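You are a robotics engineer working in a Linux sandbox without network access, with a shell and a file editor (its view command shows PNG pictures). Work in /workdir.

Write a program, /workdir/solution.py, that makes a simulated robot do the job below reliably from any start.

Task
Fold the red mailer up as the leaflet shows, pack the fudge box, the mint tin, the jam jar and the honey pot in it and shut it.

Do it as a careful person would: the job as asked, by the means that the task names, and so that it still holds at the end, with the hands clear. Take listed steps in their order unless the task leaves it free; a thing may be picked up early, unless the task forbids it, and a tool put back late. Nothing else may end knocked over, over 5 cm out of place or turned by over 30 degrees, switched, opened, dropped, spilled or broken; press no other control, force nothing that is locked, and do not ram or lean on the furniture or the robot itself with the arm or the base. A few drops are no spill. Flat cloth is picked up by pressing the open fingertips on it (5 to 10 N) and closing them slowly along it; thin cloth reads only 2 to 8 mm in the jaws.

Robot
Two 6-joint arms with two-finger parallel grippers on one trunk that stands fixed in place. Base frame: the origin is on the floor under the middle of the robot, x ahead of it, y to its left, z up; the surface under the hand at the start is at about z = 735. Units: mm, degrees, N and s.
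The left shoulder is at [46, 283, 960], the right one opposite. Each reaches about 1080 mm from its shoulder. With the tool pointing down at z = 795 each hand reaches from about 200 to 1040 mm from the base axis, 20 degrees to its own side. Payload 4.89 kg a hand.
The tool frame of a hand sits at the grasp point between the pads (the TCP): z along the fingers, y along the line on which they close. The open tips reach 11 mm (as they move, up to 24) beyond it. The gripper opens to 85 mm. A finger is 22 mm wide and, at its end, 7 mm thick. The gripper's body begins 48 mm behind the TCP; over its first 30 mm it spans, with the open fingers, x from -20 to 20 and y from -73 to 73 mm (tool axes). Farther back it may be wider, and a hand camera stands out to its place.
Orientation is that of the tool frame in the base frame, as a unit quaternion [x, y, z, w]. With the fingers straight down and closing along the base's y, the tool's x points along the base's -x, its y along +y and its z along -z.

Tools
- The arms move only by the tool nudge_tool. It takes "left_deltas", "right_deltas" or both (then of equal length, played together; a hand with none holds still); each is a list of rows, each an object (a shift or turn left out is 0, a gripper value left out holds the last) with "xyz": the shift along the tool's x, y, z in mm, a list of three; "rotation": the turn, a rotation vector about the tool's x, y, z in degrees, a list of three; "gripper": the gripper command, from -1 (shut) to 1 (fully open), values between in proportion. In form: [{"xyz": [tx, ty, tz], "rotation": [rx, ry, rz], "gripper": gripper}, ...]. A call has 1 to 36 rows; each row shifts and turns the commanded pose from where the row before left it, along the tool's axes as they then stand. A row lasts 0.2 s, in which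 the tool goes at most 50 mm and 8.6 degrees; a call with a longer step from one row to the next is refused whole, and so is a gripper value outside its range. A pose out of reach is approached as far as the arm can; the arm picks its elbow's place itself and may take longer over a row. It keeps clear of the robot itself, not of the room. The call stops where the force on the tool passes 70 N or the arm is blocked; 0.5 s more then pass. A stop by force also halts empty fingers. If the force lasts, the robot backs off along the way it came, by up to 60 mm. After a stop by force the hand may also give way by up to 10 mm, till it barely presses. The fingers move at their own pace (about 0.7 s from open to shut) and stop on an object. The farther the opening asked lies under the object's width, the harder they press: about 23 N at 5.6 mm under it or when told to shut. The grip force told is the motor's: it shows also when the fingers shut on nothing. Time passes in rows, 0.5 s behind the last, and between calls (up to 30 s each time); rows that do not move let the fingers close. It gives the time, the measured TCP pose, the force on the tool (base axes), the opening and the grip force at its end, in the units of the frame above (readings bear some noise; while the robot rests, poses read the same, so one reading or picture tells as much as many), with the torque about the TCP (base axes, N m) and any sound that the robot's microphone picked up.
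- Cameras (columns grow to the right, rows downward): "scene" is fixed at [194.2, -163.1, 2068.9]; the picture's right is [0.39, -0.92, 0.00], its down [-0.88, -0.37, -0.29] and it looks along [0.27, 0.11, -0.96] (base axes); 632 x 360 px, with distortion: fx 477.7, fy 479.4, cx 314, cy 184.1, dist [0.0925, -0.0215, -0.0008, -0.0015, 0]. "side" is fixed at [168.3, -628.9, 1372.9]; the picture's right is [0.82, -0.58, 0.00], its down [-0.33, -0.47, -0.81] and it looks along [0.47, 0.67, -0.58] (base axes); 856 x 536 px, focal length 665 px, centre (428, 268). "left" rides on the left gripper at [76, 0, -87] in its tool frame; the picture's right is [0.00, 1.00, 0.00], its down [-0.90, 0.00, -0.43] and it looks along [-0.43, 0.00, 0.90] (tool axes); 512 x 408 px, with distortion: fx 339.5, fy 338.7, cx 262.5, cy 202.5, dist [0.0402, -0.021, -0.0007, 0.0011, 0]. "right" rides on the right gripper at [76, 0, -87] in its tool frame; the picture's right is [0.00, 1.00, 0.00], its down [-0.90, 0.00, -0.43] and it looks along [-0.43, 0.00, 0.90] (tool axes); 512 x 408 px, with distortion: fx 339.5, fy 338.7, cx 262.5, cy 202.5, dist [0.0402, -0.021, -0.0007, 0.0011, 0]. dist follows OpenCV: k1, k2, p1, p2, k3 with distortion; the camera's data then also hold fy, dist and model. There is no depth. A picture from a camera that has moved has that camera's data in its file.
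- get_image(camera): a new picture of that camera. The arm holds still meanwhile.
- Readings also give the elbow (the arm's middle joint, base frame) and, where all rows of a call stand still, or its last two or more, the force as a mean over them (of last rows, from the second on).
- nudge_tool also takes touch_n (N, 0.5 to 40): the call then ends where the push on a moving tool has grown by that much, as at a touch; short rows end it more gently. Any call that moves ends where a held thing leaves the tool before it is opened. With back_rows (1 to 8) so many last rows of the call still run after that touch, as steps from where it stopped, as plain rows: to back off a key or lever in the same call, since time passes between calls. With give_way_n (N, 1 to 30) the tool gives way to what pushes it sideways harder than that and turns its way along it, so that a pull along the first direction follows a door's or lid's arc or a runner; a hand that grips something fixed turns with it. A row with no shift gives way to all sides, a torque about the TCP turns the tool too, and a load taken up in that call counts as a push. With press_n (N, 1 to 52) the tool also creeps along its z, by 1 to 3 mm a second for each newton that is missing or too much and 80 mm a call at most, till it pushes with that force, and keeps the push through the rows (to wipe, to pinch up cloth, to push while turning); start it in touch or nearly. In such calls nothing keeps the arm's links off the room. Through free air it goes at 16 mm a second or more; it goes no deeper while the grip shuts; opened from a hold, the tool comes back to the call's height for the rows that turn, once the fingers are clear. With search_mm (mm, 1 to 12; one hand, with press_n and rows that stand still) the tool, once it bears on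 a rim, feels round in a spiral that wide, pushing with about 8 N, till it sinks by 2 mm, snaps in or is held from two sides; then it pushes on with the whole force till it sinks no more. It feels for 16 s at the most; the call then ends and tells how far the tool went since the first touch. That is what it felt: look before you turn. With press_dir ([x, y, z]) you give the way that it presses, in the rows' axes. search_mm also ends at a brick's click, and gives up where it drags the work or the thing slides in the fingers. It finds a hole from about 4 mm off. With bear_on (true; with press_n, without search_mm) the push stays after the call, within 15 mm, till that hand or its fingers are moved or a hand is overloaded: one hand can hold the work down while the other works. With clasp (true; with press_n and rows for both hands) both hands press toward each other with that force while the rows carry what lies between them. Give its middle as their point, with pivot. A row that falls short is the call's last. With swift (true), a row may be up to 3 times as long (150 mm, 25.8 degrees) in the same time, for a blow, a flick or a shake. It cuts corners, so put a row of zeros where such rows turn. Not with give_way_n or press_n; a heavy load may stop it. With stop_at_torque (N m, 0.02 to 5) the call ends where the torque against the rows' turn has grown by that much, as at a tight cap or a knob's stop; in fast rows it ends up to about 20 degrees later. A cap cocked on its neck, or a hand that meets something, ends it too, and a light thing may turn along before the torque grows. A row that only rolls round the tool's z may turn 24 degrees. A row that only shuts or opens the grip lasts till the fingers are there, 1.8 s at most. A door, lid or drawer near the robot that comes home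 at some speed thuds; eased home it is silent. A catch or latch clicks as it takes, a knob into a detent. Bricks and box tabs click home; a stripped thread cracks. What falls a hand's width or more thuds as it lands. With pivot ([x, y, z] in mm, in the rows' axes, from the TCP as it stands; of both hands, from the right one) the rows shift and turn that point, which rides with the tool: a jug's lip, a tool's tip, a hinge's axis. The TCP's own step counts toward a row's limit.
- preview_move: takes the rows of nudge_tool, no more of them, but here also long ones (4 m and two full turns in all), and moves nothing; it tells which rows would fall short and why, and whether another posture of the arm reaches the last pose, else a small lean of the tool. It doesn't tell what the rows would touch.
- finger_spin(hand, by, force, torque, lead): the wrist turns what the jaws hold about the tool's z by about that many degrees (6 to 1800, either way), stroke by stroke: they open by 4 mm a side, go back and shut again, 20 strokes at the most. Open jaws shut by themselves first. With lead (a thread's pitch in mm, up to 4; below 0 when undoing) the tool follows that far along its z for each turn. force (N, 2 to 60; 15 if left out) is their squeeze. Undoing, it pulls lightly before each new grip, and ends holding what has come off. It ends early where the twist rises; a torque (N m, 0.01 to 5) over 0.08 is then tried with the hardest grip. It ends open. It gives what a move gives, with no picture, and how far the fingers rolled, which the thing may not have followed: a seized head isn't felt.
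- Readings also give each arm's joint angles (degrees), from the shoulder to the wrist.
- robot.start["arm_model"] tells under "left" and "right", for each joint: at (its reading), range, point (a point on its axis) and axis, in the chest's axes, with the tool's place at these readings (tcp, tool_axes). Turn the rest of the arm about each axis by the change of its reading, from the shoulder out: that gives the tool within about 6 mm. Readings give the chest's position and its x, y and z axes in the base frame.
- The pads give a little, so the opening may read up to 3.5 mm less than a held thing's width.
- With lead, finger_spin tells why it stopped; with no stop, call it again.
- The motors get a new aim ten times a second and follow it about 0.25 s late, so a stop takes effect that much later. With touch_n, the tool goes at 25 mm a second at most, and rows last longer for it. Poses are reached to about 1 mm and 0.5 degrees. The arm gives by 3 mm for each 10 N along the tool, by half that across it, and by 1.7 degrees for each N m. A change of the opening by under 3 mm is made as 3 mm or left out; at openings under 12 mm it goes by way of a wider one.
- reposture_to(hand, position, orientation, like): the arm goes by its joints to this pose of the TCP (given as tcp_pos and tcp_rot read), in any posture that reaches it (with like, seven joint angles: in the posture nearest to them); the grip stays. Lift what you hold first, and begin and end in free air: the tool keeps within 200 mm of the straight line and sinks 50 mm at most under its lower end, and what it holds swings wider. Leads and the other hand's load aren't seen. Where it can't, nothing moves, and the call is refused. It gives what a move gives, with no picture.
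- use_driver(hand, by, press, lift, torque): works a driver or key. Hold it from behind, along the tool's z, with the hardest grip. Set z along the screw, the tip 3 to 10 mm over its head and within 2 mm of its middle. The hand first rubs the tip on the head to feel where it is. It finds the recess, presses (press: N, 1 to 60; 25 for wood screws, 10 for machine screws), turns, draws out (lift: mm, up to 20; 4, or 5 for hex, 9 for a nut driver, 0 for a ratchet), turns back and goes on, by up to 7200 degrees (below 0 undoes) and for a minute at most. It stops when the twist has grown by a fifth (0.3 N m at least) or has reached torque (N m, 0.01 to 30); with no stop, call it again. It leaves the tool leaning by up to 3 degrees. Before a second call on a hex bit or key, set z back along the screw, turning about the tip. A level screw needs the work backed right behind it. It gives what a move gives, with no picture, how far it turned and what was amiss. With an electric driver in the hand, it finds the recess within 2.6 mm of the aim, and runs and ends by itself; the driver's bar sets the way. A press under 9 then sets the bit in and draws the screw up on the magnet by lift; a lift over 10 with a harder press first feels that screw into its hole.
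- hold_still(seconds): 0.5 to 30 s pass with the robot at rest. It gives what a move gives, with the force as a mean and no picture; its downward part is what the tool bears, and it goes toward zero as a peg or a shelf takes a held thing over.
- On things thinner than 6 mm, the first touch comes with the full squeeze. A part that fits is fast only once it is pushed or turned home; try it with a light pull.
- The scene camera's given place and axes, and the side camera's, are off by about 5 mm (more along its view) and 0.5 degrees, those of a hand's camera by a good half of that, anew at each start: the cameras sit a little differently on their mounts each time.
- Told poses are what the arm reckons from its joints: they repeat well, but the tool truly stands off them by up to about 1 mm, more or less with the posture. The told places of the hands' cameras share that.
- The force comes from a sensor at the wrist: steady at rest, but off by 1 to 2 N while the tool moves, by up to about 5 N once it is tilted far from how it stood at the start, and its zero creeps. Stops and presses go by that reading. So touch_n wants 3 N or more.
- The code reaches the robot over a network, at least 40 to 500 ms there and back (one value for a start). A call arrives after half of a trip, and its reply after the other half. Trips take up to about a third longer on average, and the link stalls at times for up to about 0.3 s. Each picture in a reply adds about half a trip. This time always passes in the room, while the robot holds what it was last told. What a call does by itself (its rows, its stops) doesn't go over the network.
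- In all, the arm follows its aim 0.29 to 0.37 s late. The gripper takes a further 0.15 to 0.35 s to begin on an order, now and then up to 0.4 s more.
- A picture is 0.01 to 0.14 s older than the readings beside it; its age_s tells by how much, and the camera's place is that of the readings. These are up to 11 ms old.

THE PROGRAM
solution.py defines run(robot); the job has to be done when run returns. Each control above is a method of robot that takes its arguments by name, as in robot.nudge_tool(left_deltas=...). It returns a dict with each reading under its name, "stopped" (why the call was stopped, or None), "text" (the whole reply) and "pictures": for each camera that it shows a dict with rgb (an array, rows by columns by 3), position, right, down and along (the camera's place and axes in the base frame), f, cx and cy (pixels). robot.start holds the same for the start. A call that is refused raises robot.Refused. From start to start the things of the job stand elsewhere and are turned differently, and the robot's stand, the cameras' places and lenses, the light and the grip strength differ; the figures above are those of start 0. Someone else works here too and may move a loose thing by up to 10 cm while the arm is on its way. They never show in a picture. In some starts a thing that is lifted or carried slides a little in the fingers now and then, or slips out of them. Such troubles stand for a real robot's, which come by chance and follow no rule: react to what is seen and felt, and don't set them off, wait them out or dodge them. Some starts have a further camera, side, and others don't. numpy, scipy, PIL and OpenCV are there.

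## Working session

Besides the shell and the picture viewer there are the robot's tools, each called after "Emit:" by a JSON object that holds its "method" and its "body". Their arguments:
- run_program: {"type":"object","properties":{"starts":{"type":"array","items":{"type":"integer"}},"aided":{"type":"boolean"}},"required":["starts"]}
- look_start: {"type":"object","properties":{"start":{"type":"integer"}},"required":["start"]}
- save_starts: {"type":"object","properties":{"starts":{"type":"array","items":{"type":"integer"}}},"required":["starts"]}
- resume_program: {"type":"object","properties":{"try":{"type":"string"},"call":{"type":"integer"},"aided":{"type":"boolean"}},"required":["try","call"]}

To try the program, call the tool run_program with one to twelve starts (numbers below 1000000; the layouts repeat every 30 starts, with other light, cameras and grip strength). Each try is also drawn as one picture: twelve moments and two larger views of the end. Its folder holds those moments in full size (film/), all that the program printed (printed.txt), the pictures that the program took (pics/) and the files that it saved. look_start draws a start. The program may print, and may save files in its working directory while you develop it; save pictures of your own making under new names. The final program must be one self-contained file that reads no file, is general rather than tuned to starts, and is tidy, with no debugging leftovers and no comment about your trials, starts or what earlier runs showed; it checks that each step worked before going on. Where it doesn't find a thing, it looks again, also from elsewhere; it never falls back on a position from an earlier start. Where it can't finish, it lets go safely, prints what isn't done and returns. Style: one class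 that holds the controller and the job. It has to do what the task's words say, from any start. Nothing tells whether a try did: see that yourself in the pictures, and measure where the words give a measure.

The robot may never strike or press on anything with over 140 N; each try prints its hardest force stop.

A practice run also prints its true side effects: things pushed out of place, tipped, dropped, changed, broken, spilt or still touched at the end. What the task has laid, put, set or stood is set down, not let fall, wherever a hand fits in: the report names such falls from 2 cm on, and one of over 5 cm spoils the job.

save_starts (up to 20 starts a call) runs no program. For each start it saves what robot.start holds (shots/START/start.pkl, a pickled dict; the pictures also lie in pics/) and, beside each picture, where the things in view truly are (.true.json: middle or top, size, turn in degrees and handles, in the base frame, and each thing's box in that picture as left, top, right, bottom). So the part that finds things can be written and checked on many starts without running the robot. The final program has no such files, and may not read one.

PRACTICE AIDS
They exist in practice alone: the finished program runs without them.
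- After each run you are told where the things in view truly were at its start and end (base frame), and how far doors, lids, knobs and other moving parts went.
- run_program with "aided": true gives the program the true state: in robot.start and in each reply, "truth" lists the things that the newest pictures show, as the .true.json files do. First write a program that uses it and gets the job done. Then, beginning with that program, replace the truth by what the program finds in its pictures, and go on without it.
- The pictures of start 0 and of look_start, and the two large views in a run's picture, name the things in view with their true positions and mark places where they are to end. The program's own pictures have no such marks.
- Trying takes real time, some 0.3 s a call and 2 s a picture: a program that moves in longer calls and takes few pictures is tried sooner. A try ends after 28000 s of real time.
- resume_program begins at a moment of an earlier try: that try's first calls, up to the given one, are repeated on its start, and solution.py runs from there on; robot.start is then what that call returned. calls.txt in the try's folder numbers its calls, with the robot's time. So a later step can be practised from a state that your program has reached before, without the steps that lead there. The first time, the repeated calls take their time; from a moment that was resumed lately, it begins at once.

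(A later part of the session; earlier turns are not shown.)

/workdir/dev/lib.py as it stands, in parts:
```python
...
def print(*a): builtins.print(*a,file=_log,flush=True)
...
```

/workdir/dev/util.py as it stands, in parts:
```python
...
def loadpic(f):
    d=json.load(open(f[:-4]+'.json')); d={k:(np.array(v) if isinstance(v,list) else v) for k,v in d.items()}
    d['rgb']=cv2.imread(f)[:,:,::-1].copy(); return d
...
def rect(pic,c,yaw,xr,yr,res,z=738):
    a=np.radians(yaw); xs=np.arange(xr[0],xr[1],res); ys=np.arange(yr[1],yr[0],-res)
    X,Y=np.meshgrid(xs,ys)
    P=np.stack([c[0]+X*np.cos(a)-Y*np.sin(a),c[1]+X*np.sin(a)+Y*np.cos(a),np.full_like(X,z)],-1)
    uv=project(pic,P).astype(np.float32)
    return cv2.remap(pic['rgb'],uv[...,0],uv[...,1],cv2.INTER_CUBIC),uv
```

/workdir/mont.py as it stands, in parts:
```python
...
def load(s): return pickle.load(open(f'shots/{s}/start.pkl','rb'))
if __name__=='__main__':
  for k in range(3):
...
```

View /workdir/v0.png

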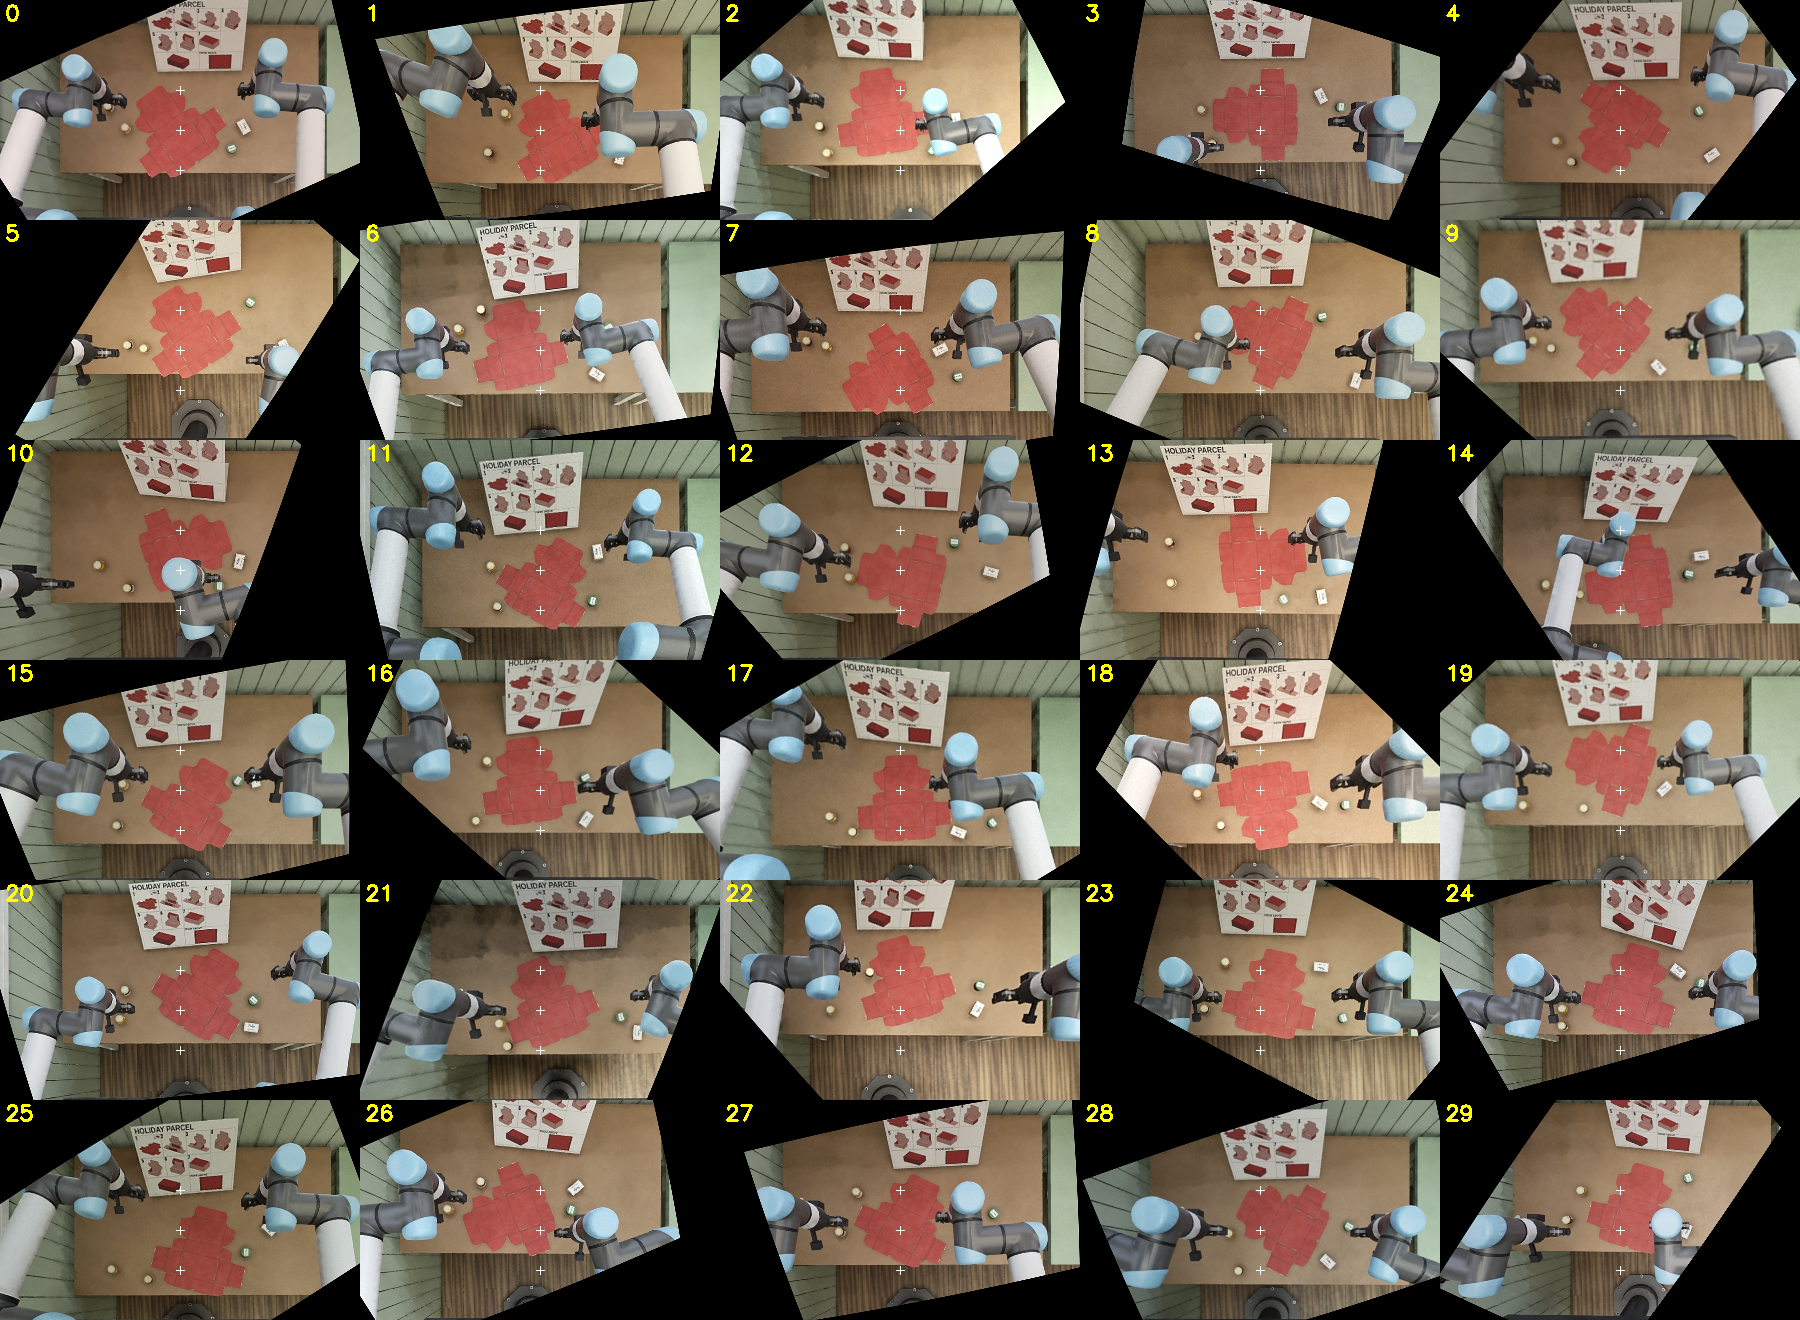

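```bash
cd /workdir; ls; cat dev/lib.py; cat dev/util.py; cat solution.py; ls runs
```

```text
dev
log.txt
m0.png
m1.png
m2.png
mont.py
mosaic_clean.png
pics
runs
shots
solution.py
start0
v0.png
v1.png
import numpy as np, cv2, pickle, json
from scipy.spatial.transform import Rotation as Rot
np.set_printoptions(suppress=True,precision=1,linewidth=200)
H=('left','right')
import builtins,time
_log=open('/workdir/log.txt','w')
def print(*a): builtins.print(*a,file=_log,flush=True)
def unit(v): v=np.asarray(v,float); return v/np.linalg.norm(v)
def rot(axis,deg): return Rot.from_rotvec(unit(axis)*np.radians(deg)).as_matrix()
def frame(z,x):
    z=unit(z); x=np.asarray(x,float); x=unit(x-z*(x@z)); return np.column_stack([x,np.cross(z,x),z])
def tipz(w):
    s=np.clip((w/2-5.5)/57.5,-1,1); return 11+57.5*np.sqrt(1-s*s)-44
class C:
    def __init__(s,robot):
        s.robot=robot; s.r=dict(robot.start); s.cmd={h:s.meas(h) for h in H}; s.things={}
        for t in robot.start.get('truth',[]): s.things[t['name']]=t
        s.setM()
    def setM(s):
        m=s.things.get('red mailer')
        if m: s.Mp=np.array([m['centre'][0],m['centre'][1],735.]); s.MR=rot([0,0,1],m['yaw'])
    def W(s,p): return s.Mp+s.MR@np.asarray(p,float)
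    def L(s,p): return s.MR.T@(np.asarray(p,float)-s.Mp)
    def meas(s,h): return np.array(s.r[h+'_tcp_pos'],float), Rot.from_quat(s.r[h+'_tcp_rot']).as_matrix()
    def F(s,h): return np.array(s.r[h+'_contact_force'],float)
    def rows(s,paths,step=40,turn=8):
        cur={h:s.cmd[h] for h in paths}; out={h:[] for h in paths}; poses={h:[] for h in paths}
        for k in range(max(len(p) for p in paths.values())):
            n=1; tg={}
            for h,pa in paths.items():
                w=pa[min(k,len(pa)-1)]; p,R=w[0],w[1]; g=w[2] if len(w)>2 else None
                rv=Rot.from_matrix(cur[h][1].T@R).as_rotvec(); tg[h]=(np.asarray(p,float)-cur[h][0],rv,g)
                n=max(n,int(np.ceil(np.linalg.norm(tg[h][0])/step-1e-6)),int(np.ceil(np.degrees(np.linalg.norm(rv))/turn-1e-6)))
            for h,(d,rv,g) in tg.items():
                for i in range(n):
                    p,R=cur[h]; row=dict(xyz=[float(v) for v in R.T@d/n],rotation=[float(v) for v in np.degrees(rv)/n])
                    if g is not None: row['gripper']=float(np.clip(g/42.5-1,-1,1))
                    cur[h]=(p+d/n,R@Rot.from_rotvec(rv/n).as_matrix()); out[h].append(row); poses[h].append(cur[h])
        return out,poses
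    def move(s,step=40,turn=8,opts={},quiet=False,**paths):
        out,poses=s.rows(paths,step,turn); n=len(next(iter(out.values())))
        for i in range(0,n,36):
            r=s.robot.nudge_tool(**{h+'_deltas':v[i:i+36] for h,v in out.items()},**opts); s.r.update(r)
            for h in paths: s.cmd[h]=poses[h][min(n,i+36)-1]
            if not quiet:
                for h in paths: print(f"t{r['t']} {h[0]} at",s.L(s.meas(h)[0]),'err',s.meas(h)[0]-s.cmd[h][0],'F',s.MR.T@s.F(h),'w',r[h+'_grip_width'],s.extra(r))
            if r['stopped'] or 'press_n' in opts:
                for h in paths: s.cmd[h]=s.meas(h)
                if r['stopped']: return r
        return r
    def extra(s,r):
        return ' | '.join(l for l in r['text'].split('\n') if not l.startswith(('left_','right_','t:','chest','left joints','right joints'))).replace('the force on the tool changed by as much as was asked; the commanded pose now lies on the row\'s line, as far along as the tool got','touch')
    def truth(s,cams=('scene','side','left','right'),label=''):
        seen={}
        for c in cams:
            r=s.robot.get_image(camera=c)
            for t in r.get('truth',[]): s.things[t['name']]=t; seen[t['name']]=t
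        m=seen.get('red mailer',{})
        print(label,'TRUTH',m.get('centre'),m.get('yaw'),m.get('tilt'),{n[11:]:t['now'] for n,t in sorted(seen.items()) if 'now' in t and abs(t['now'])>0.4})
        return seen
    def tip(s,p,R,w=0,off=(0,0,0)):
        "TCP pose in world for the fingertip point (tool offset off from the tip centre) at mailer-frame point p"
        Rw=s.MR@R; return (s.W(p)-Rw@(np.array([0,0,tipz(w)])+off),Rw,w)
def pad(c,p,n,tilt,w=85,camsign=1):
    "pose with the inner tip edge of one finger at p; its pad faces horizontal direction n, turned up by tilt"
    n=unit(n); up=np.array([0,0,1.]); t=np.radians(tilt)
    nn=n*np.cos(t)+up*np.sin(t); z=n*np.sin(t)-up*np.cos(t)
    y=nn*camsign; R=np.column_stack([np.cross(y,z),y,z])
    return c.tip(p,R,w,off=(0,-camsign*w/2,0))
import cv2,glob,json,numpy as np,pickle
def loadpic(f):
    d=json.load(open(f[:-4]+'.json')); d={k:(np.array(v) if isinstance(v,list) else v) for k,v in d.items()}
    d['rgb']=cv2.imread(f)[:,:,::-1].copy(); return d
def project(pic,P):
    Q=np.asarray(P,float)-pic['position']
    z=Q@pic['along']; x=(Q@pic['right'])/z; y=(Q@pic['down'])/z
    k1,k2,p1,p2,k3=pic.get('dist',np.zeros(5))
    r2=x*x+y*y; r2c=np.minimum(r2,1.5); g=1+k1*r2c+k2*r2c**2+k3*r2c**3
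    xd=x*g+2*p1*x*y+p2*(r2+2*x*x); yd=y*g+p1*(r2+2*y*y)+2*p2*x*y
    uv=np.stack([pic['f']*xd+pic['cx'],pic.get('fy',pic['f'])*yd+pic['cy']],-1)
    uv[z<1]=-1e4
    return uv
def rect(pic,c,yaw,xr,yr,res,z=738):
    a=np.radians(yaw); xs=np.arange(xr[0],xr[1],res); ys=np.arange(yr[1],yr[0],-res)
    X,Y=np.meshgrid(xs,ys)
    P=np.stack([c[0]+X*np.cos(a)-Y*np.sin(a),c[1]+X*np.sin(a)+Y*np.cos(a),np.full_like(X,z)],-1)
    uv=project(pic,P).astype(np.float32)
    return cv2.remap(pic['rgb'],uv[...,0],uv[...,1],cv2.INTER_CUBIC),uv
import sys; sys.path.insert(0,'/workdir/dev')
from lib import *
def run(robot):
    t0=time.time()
    c=C(robot); c.truth(('scene',)); c.setM(); print(c.Mp)
    RL=frame([0.45,-0.45,-0.77],[1,-1,0]); 
    RR=frame([-0.2,0.2,-1],[1,0,0])
    def A(a,r):
        a=np.radians(a); return c.tip([40,-(61.5+r*np.cos(a)+6*np.sin(a)),1.5+r*np.sin(a)-1.5*np.cos(a)],RR)
    p,R=c.cmd['left']; q,Q=c.cmd['right']
    c.move(left=[(p+[0,0,30],R)],right=[(q+c.MR@[0,-50,30],Q)])
    c.move(left=[c.tip([-20,75,30],RL,70)],right=[A(40,80)])
    c.move(left=[c.tip([-20,75,-2],RL,70)]*3,right=[A(45,52)],step=10)
    for a0,a in ((45,120),(120,135),(135,150),(60,165),(70,178)):
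        c.move(right=[A(b,52) for b in np.linspace(a0,a,10)]+[A(a,52)]*3,step=10)
        c.truth(('right',),f'held {a}')
        if a>=150:
            c.move(right=[A(b,52) for b in np.linspace(a,60,8)],step=15)
            c.truth(('right',),'released')
    robot.hold_still(seconds=20)
    c.truth(('right','side'),'later')
    print(time.time()-t0)
003_start25
004_start23
005_start23
006_start23
007_start23
008_start23
009_start23
010_start23
011_start23
012_start23
013_start23
```

View /workdir/start0/pics/000_side.png

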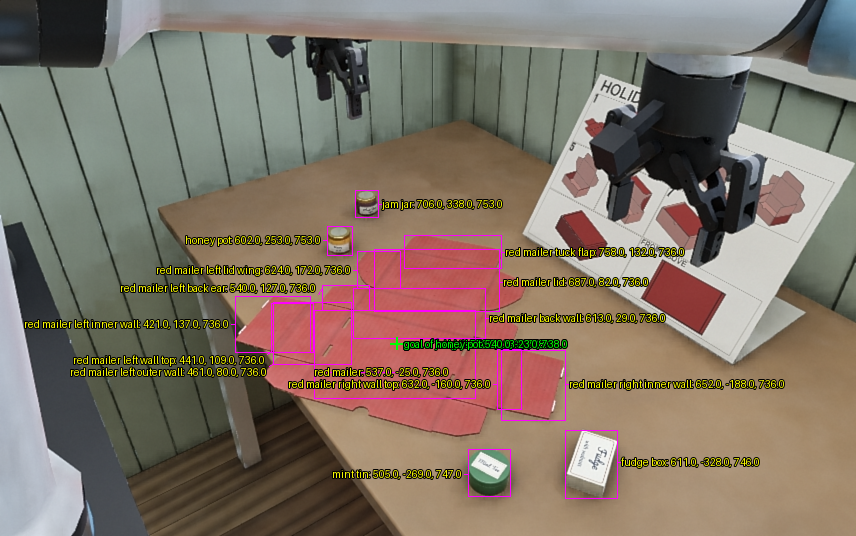

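View /workdir/mosaic_clean.png

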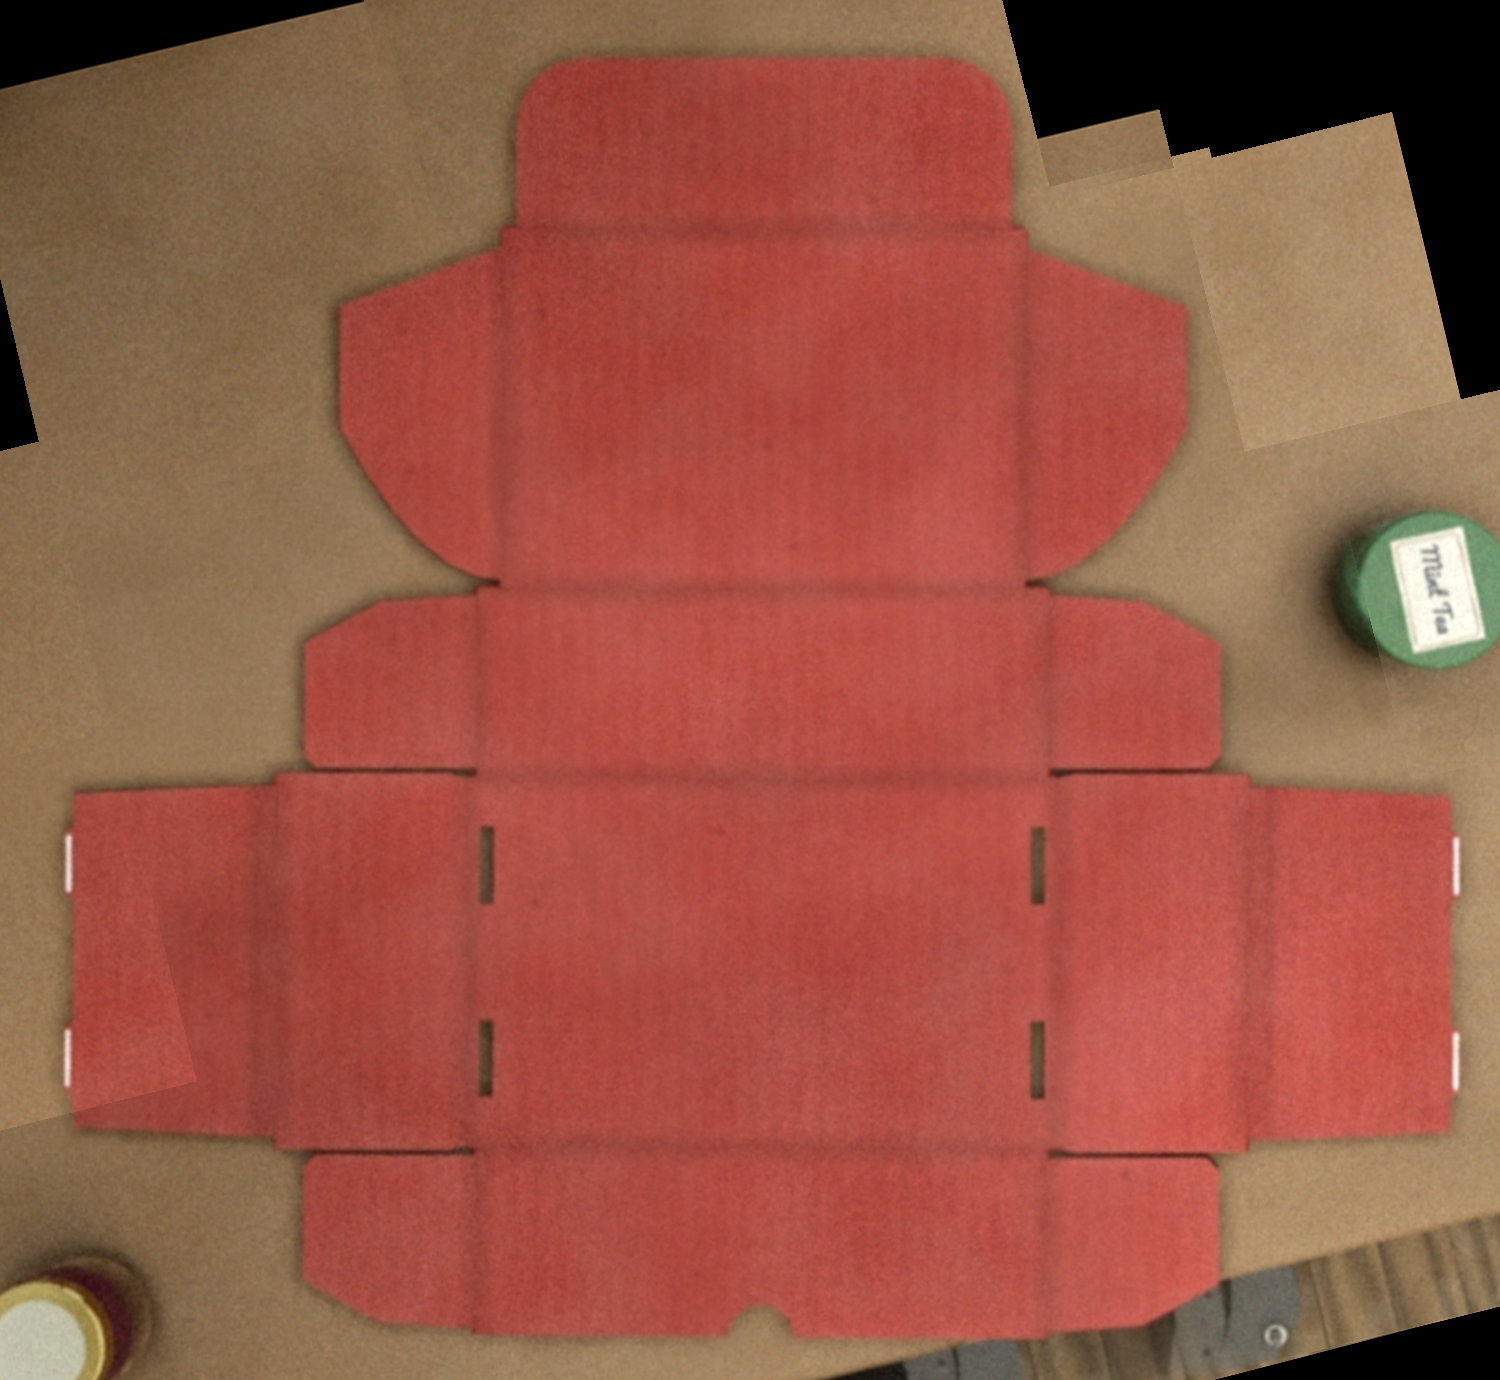

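```bash
cd /workdir; ls runs/003_start25 runs/003_start25/pics | head -80; cat shots/0/pics/000_scene.true.json | head -c 5000; python3 -c "
import pickle
s=pickle.load(open('shots/0/start.pkl','rb'))
print(s.keys()); print(s['arm_model'])"
```

```text
runs/003_start25:
calls.txt
film
film.png
pics
printed.txt
solution.py

runs/003_start25/pics:
000_left.json
000_left.png
000_right.json
000_right.png
000_scene.json
000_scene.png
000_side.json
000_side.png
003_left.json
003_left.png
007_left.json
007_left.png
009_left.json
009_left.png
012_left.json
012_left.png
015_left.json
015_left.png
020_left.json
020_left.png
023_left.json
023_left.png
026_left.json
026_left.png
030_left.json
030_left.png
034_left.json
034_left.png
037_left.json
037_left.png
046_left.json
046_left.png
049_left.json
049_left.png
052_left.json
052_left.png
060_left.json
060_left.png
{"time_s": 0.0, "things": [{"name": "red mailer", "centre": [537.0, -25.0, 736.0], "size": [196.0, 123.0, 3.0], "yaw": -55.0, "tilt": 0, "foot_top_z": [735.0, 738.0], "box": [275, 165, 350, 221]}, {"name": "fudge box", "centre": [611.0, -328.0, 746.0], "size": [70.0, 42.0, 22.0], "yaw": -150.0, "tilt": 0, "foot_top_z": [735.0, 757.0], "box": [410, 195, 431, 222]}, {"name": "red mailer inside", "top": [540.0, -23.0, 738.0], "size": [152.0, 96.0], "yaw": -55.0}, {"name": "mint tin", "centre": [505.0, -269.0, 747.0], "size": [49.0, 49.0, 24.0], "yaw": -69.0, "tilt": 0, "foot_top_z": [735.0, 759.0], "box": [379, 225, 397, 243]}, {"name": "jam jar", "centre": [706.0, 338.0, 753.0], "size": [42.0, 42.0, 36.0], "yaw": -12.0, "tilt": 0, "foot_top_z": [735.0, 771.0], "box": [216, 89, 232, 104]}, {"name": "honey pot", "centre": [602.0, 253.0, 753.0], "size": [42.0, 42.0, 36.0], "yaw": -37.0, "tilt": 0, "foot_top_z": [735.0, 771.0],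 "box": [227, 127, 243, 144]}, {"name": "red mailer left lid wing", "centre": [624.0, 172.0, 736.0], "handles": [[621.0, 198.0, 736.0]], "moves": "turns", "axis": [0.81, 0.58, 0.0], "pivot": [635.0, 151.0, 736.0], "now": 0.0, "shut_open": [90.0, 0.0], "box": [251, 124, 274, 158]}, {"name": "red mailer left back ear", "centre": [540.0, 127.0, 736.0], "handles": [[524.0, 143.0, 736.0]], "moves": "turns", "axis": [0.81, 0.58, 0.0], "pivot": [558.0, 106.0, 736.0], "now": 0.0, "shut_open": [90.0, 0.0], "box": [254, 160, 276, 182]}, {"name": "red mailer lid", "centre": [687.0, 82.0, 736.0], "moves": "turns", "axis": [0.58, -0.81, 0.0], "pivot": [638.0, 47.0, 736.0], "now": -0.0, "shut_open": [90.0, 0.0], "box": [267, 111, 333, 159]}, {"name": "red mailer tuck flap", "centre": [758.0, 132.0, 736.0], "handles": [[775.0, 144.0, 736.0]], "moves": "turns", "axis": [0.58, -0.81, 0.0], "pivot": [735.0, 116.0, 736.0], "now": -0.0, "shut_open": [90.0, 0.0], "box": [266, 96, 322, 122]}, {"name": "red mailer back wall", "centre": [613.0, 29.0, 736.0], "moves": "turns", "axis": [0.58, -0.81, 0.0], "pivot": [587.0, 10.0, 736.0], "now": -0.0, "shut_open": [90.0, 0.0], "box": [273, 146, 340, 179]}, {"name": "red mailer left wall top", "centre": [441.0, 109.0, 736.0], "moves": "turns", "axis": [0.81, 0.58, 0.0], "pivot": [443.0, 106.0, 736.0], "now": 0.0, "shut_open": [90.0, 0.0], "box": [252, 185, 261, 225]}, {"name": "red mailer left inner wall", "centre": [421.0, 137.0, 736.0], "handles": [[408.0, 156.0, 736.0]], "moves": "turns", "axis": [0.81, 0.58, 0.0], "pivot": [439.0, 111.0, 736.0], "now": 0.0, "shut_open": [90.0, 0.0], "box": [231, 186, 260, 228]}, {"name": "red mailer left outer wall", "centre": [461.0, 80.0, 736.0], "moves": "turns", "axis": [0.81, 0.58, 0.0], "pivot": [480.0, 55.0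, 736.0], "now": 0.0, "shut_open": [90.0, 0.0], "box": [253, 179, 284, 226]}, {"name": "red mailer right inner wall", "centre": [652.0, -188.0, 736.0], "handles": [[666.0, -207.0, 736.0]], "moves": "turns", "axis": [-0.81, -0.58, 0.0], "pivot": [634.0, -162.0, 736.0], "now": 0.0, "shut_open": [90.0, 0.0], "box": [364, 159, 394, 200]}, {"name": "red mailer right wall top", "centre": [632.0, -160.0, 736.0], "moves": "turns", "axis": [-0.81, -0.58, 0.0], "pivot": [630.0, -157.0, 736.0], "now": 0.0, "shut_open": [90.0, 0.0], "box": [362, 162, 374, 200]}]}dict_keys(['stopped', 'text', 't', 'left_tcp_pos', 'left_tcp_rot', 'left_contact_force', 'left_torque', 'left_grip_width', 'left_finger_force', 'left_joint angles', 'left_elbow', 'right_tcp_pos', 'right_tcp_rot', 'right_contact_force', 'right_torque', 'right_grip_width', 'right_finger_force', 'right_joint angles', 'right_elbow', 'chest position', 'chest axes', 'pictures', 'arm_model'])
{'left': {'at': [5.82, 12.92, 0.0, 95.41, 108.33, 90.0, 5.86], 'range': [[-170.0, 170.0], [-95.0, 112.0], [0.0, 0.0], [2.0, 164.0], [-66.0, 273.0], [-170.0, 170.0], [-175.0, 175.0]], 'point': [[60.0, 420.0, 0.0], [46.0, 282.7, 0.0], [46.0, 282.7, 0.0], [153.8, 403.4, 414.2], [524.0, 365.7, 291.0], [511.1, 239.3, 291.0], [610.6, 229.2, 191.0]], 'axis': [[0.0, 0.0, -1.0], [0.1014, 0.9948, 0.0], [0.0, 0.0, 0.0], [0.1014, 0.9948, 0.0], [-0.1014, -0.9948, 0.0], [0.9948, -0.1014, 0.0002], [-0.0002, 0.0001, 1.0]], 'slides': [False, False, False, False, False, False, False], 'tcp': [610.6, 229.1, 49.0], 'tool_axes': [[-1.0, -0.0007, -0.0002], [-0.0007, 1.0, -0.0001], [0.0002, -0.0001, -1.0]]}, 'right': {'at': [-5.13, 9.53, 0.0, 91.23, 100.76, 90.06, -5.24], 'range': [[-170.0, 170.0], [-95.0, 112.0], [0.0, 0.0], [2.0, 164.0], [-66.0, 273.0], [-170.0, 170.0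], [-175.0, 175.0]], 'point': [[60.0, -420.0, 0.0], [72.3, -282.6, 0.0], [72.3, -282.6, 0.0], [130.7, -419.3, 419.1], [514.3, -453.7, 346.0], [525.6, -327.2, 346.0], [625.2, -336.3, 246.0]], 'axis': [[0.0, 0.0, 1.0], [0.0894, 0.996, 0.0], [0.0, 0.0, 0.0], [0.0894, 0.996, 0.0], [-0.0894, -0.996, 0.0], [-0.996, 0.0894, -0.0001], [0.0, -0.001, -1.0]], 'slides': [False, False, False, False, False, False, False], 'tcp': [625.2, -336.4, 104.0], 'tool_axes': [[-1.0, -0.002, 0.0], [-0.002, 1.0, -0.001], [0.0, -0.001, -1.0]]}}
```

```bash
cd /workdir; python3 - <<'E'
import json,glob
for s in range(30):
    T={}
    for f in glob.glob(f'shots/{s}/pics/*.true.json'):
        for t in json.load(open(f))['things']: T[t['name']]=t
    m=T['red mailer']
    print(s,m['centre'][:2],m['yaw'],*[ (n[:3],[int(v) for v in T[n]['centre'][:2]]) for n in ('fudge box','mint tin','jam jar','honey pot') if n in T], [n for n in T if not n.startswith('red') and n not in ('fudge box','mint tin','jam jar','honey pot')])
E
cat runs/013_start23/printed.txt | tail -20; cat log.txt | tail -30
```

```text
0 [537.0, -25.0] -55.0 ('fud', [611, -328]) ('min', [505, -269]) ('jam', [706, 338]) ('hon', [602, 253]) []
1 [500.0, -107.0] -62.0 ('fud', [462, -394]) ('min', [647, -473]) ('jam', [480, 255]) ('hon', [672, 173]) []
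2 [613.0, 68.0] -81.0 ('fud', [650, -288]) ('min', [505, -169]) ('jam', [618, 381]) ('hon', [487, 344]) []
3 [675.0, -59.0] 0.0 ('fud', [763, -297]) ('min', [708, -396]) ('jam', [535, 239]) ('hon', [701, 291]) []
4 [673.0, -16.0] 59.0 ('fud', [474, -446]) ('min', [690, -382]) ('jam', [433, 235]) ('hon', [533, 309]) []
5 [635.0, -77.0] -58.0 ('fud', [617, -511]) ('min', [837, -344]) ('jam', [627, 256]) ('hon', [610, 177]) []
6 [542.0, 92.0] -78.0 ('fud', [472, -282]) ('min', [700, -342]) ('jam', [788, 281]) ('hon', [697, 393]) []
7 [498.0, -9.0] 30.0 ('fud', [586, -204]) ('min', [455, -291]) ('jam', [627, 448]) ('hon', [603, 355]) []
8 [634.0, -87.0] -23.0 ('fud', [445, -455]) ('min', [758, -290]) ('jam', [659, 313]) ('hon', [509, 289]) []
9 [649.0, 21.0] -42.0 ('fud', [500, -192]) ('min', [599, -370]) ('jam', [594, 328]) ('hon', [632, 414]) []
10 [665.0, 45.0] -160.0 ('fud', [634, -293]) ('min', [516, -197]) ('jam', [507, 243]) ('hon', [616, 383]) []
11 [490.0, -7.0] -120.0 ('fud', [703, -290]) ('min', [458, -264]) ('jam', [430, 208]) ('hon', [628, 238]) []
12 [547.0, -91.0] -13.0 ('fud', [581, -454]) ('min', [729, -276]) ('jam', [701, 261]) ('hon', [554, 241]) []
13 [646.0, 82.0] -174.0 ('fud', [471, -294]) ('min', [457, -109]) ('jam', [727, 452]) ('hon', [529, 441]) []
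14 [553.0, -126.0] 8.0 ('fud', [670, -396]) ('min', [581, -334]) ('jam', [480, 210]) ('hon', [529, 375]) []
15 [468.0, -28.0] -119.0 ('fud', [649, -363]) ('min', [644, -280]) ('jam', [423, 309]) ('hon', [624, 281]) []
16 [558.0, 51.0] -82.0 ('fud', [451, -223]) ('min', [655, -218]) ('jam', [443, 316]) ('hon', [731, 262]) []
17 [484.0, -23.0] -87.0 ('fud', [399, -291]) ('min', [447, -459]) ('jam', [398, 224]) ('hon', [472, 334]) []
18 [607.0, -13.0] 99.0 ('fud', [530, -286]) ('min', [521, -416]) ('jam', [420, 199]) ('hon', [573, 313]) []
19 [710.0, -22.0] -18.0 ('fud', [613, -211]) ('min', [621, -401]) ('jam', [515, 185]) ('hon', [529, 480]) []
20 [618.0, -79.0] -122.0 ('fud', [509, -356]) ('min', [644, -367]) ('jam', [692, 266]) ('hon', [550, 293]) []
21 [573.0, -70.0] -68.0 ('fud', [490, -489]) ('min', [568, -407]) ('jam', [426, 145]) ('hon', [536, 183]) []
22 [678.0, -37.0] -73.0 ('fud', [613, -371]) ('min', [731, -385]) ('jam', [787, 156]) ('hon', [603, 346]) []
23 [612.0, -38.0] -102.0 ('fud', [820, -294]) ('min', [570, -405]) ('jam', [611, 277]) ('hon', [839, 176]) []
24 [632.0, -33.0] -106.0 ('fud', [790, -281]) ('min', [729, -393]) ('jam', [521, 284]) ('hon', [605, 283]) []
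25 [426.0, -87.0] -104.0 ('fud', [613, -439]) ('min', [496, -323]) ('jam', [363, 159]) ('hon', [412, 335]) ['leaflet']
26 [703.0, 75.0] 21.0 ('fud', [806, -176]) ('min', [698, -155]) ('jam', [827, 285]) ('hon', [694, 442]) []
27 [586.0, 3.0] -116.0 ('fud', [554, -336]) ('min', [686, -459]) ('jam', [596, 293]) ('hon', [789, 211]) []
28 [606.0, -190.0] -26.0 ('fud', [450, -344]) ('min', [625, -449]) ('jam', [403, 90]) ('hon', [584, 137]) []
29 [627.0, -70.0] -105.0 ('fud', [595, -334]) ('min', [857, -343]) ('jam', [640, 252]) ('hon', [785, 184]) []
 TRUTH [650.0, -31.0, 736.0] -81.0 0 {'front wall': 58.6, 'left front ear': -1.1}
[650. -31. 735.]
t71.0 l at [-55.7   3.   52.5] err [-0.1 -0.4 -1.2] F [-0.2  1.2 -1.4] w 60.5 
t71.0 r at [  21.4 -157.7   96.8] err [-0.2 -0.2 -1. ] F [ 0.1  0.4 -0.6] w 70.4 
t73.1 l at [-26.6  82.2  41.4] err [-0.1 -0.8 -1.2] F [ 0.3  0.1 -1.3] w 70.4 
t73.1 r at [  45.3 -131.2   75.1] err [ 0.2 -0.6  0. ] F [-0.9 -0.2 -0.3] w 0.0 
t75.0 l at [-25.6  82.3  20.2] err [ 0.2 -1.7  9.6] F [ 1.9 -5.8 23.1] w 71.9 
t75.0 r at [  45.2 -107.4   60.6] err [-0.1 -0.5  0.1] F [-1.1 -0.9  0.1] w 0.0 
t78.4 r at [ 45.4 -46.1  70.2] err [-0.6 -0.8 -0.4] F [-0.9 -3.4 -0.5] w 0.0 
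held 120 TRUTH [651.0, -32.0, 738.0] -81.0 2 {'back wall': 1.7, 'front wall': 120.2}
t81.9 r at [ 45.7 -34.5  62. ] err [-0.7 -1.1 -0.7] F [-0.  -5.2  0.9] w 0.0 
held 135 TRUTH [651.0, -32.0, 737.0] -81.0 0 {'front wall': 134.9, 'right front ear': -1.3}
t85.5 r at [ 45.7 -26.3  54.1] err [-2.  -1.3  2. ] F [-0.5 -8.6  7.3] w 0.0 
held 150 TRUTH [652.0, -32.0, 736.0] -81.0 0 {'front wall': 145.7, 'right front ear': -25.1}
t88.2 r at [ 45.4 -97.9  68.6] err [-0.4 -0.9 -0.5] F [-0.9  0.3 -0.6] w 0.0 
released TRUTH [652.0, -32.0, 736.0] -81.0 0 {'front wall': 82.5, 'right front ear': -8.5}
t93.5 r at [ 45.3 -19.3  43.3] err [-1.7 -0.9  3.6] F [-0.8 -7.7 11.4] w 0.0 
held 165 TRUTH [654.0, -32.0, 736.0] -80.0 0 {'front wall': 159.5, 'right front ear': -72.4}
t96.1 r at [ 45.  -98.   68.9] err [-0.6 -0.5 -0.2] F [-0.9  0.7 -0.2] w 0.0 
released TRUTH [654.0, -32.0, 736.0] -80.0 0 {'front wall': 88.9, 'right front ear': -34.6}
t101.4 r at [ 45.4 -19.3  40.9] err [-4.8 -1.5 12.8] F [  0.7 -21.2  31.2] w 0.0 
held 178 TRUTH [654.0, -32.0, 736.0] -80.0 0 {'front wall': 162.1, 'left front ear': -78.8, 'right front ear': -78.8}
t105.1 r at [ 45.  -97.4  68.7] err [-0.  -0.4 -0.4] F [-0.6  0.5 -0.7] w 0.0 
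released TRUTH [654.0, -32.0, 736.0] -80.0 0 {'front wall': 93.5, 'right front ear': -40.7}
later TRUTH [654.0, -32.0, 736.0] -80.0 0 {'front wall': 93.5, 'right front ear': -40.7}
94.51866888999939
```

```bash
cd /workdir; cat > dev/top.py <<'E'
import sys; sys.path.insert(0,'/workdir/dev')
from util import *
def top(pic,res=2.5,xr=(150,1250),yr=(-750,750)):
    img,uv=rect(pic,(0,0),-90,(-yr[1],-yr[0]),xr,res,735); img=img.copy()
    for x in range(200,xr[1],100):
        r=int((xr[1]-x)/res); cv2.line(img,(0,r),(12,r),(255,255,0)); cv2.line(img,(img.shape[1]//2-4,r),(img.shape[1]//2+4,r),(255,255,0)); cv2.putText(img,str(x),(14,r+4),0,.35,(255,255,0))
    return img
if __name__=='__main__':
    rows=[np.hstack([top(loadpic(f'shots/{s}/pics/000_{c}.png')) for c in ('scene','side')]) for s in sys.argv[1:]]
    cv2.imwrite('v0.png',np.vstack(rows)[:,:,::-1])
E
python3 dev/top.py 23 25
```

```text
(no output)
```

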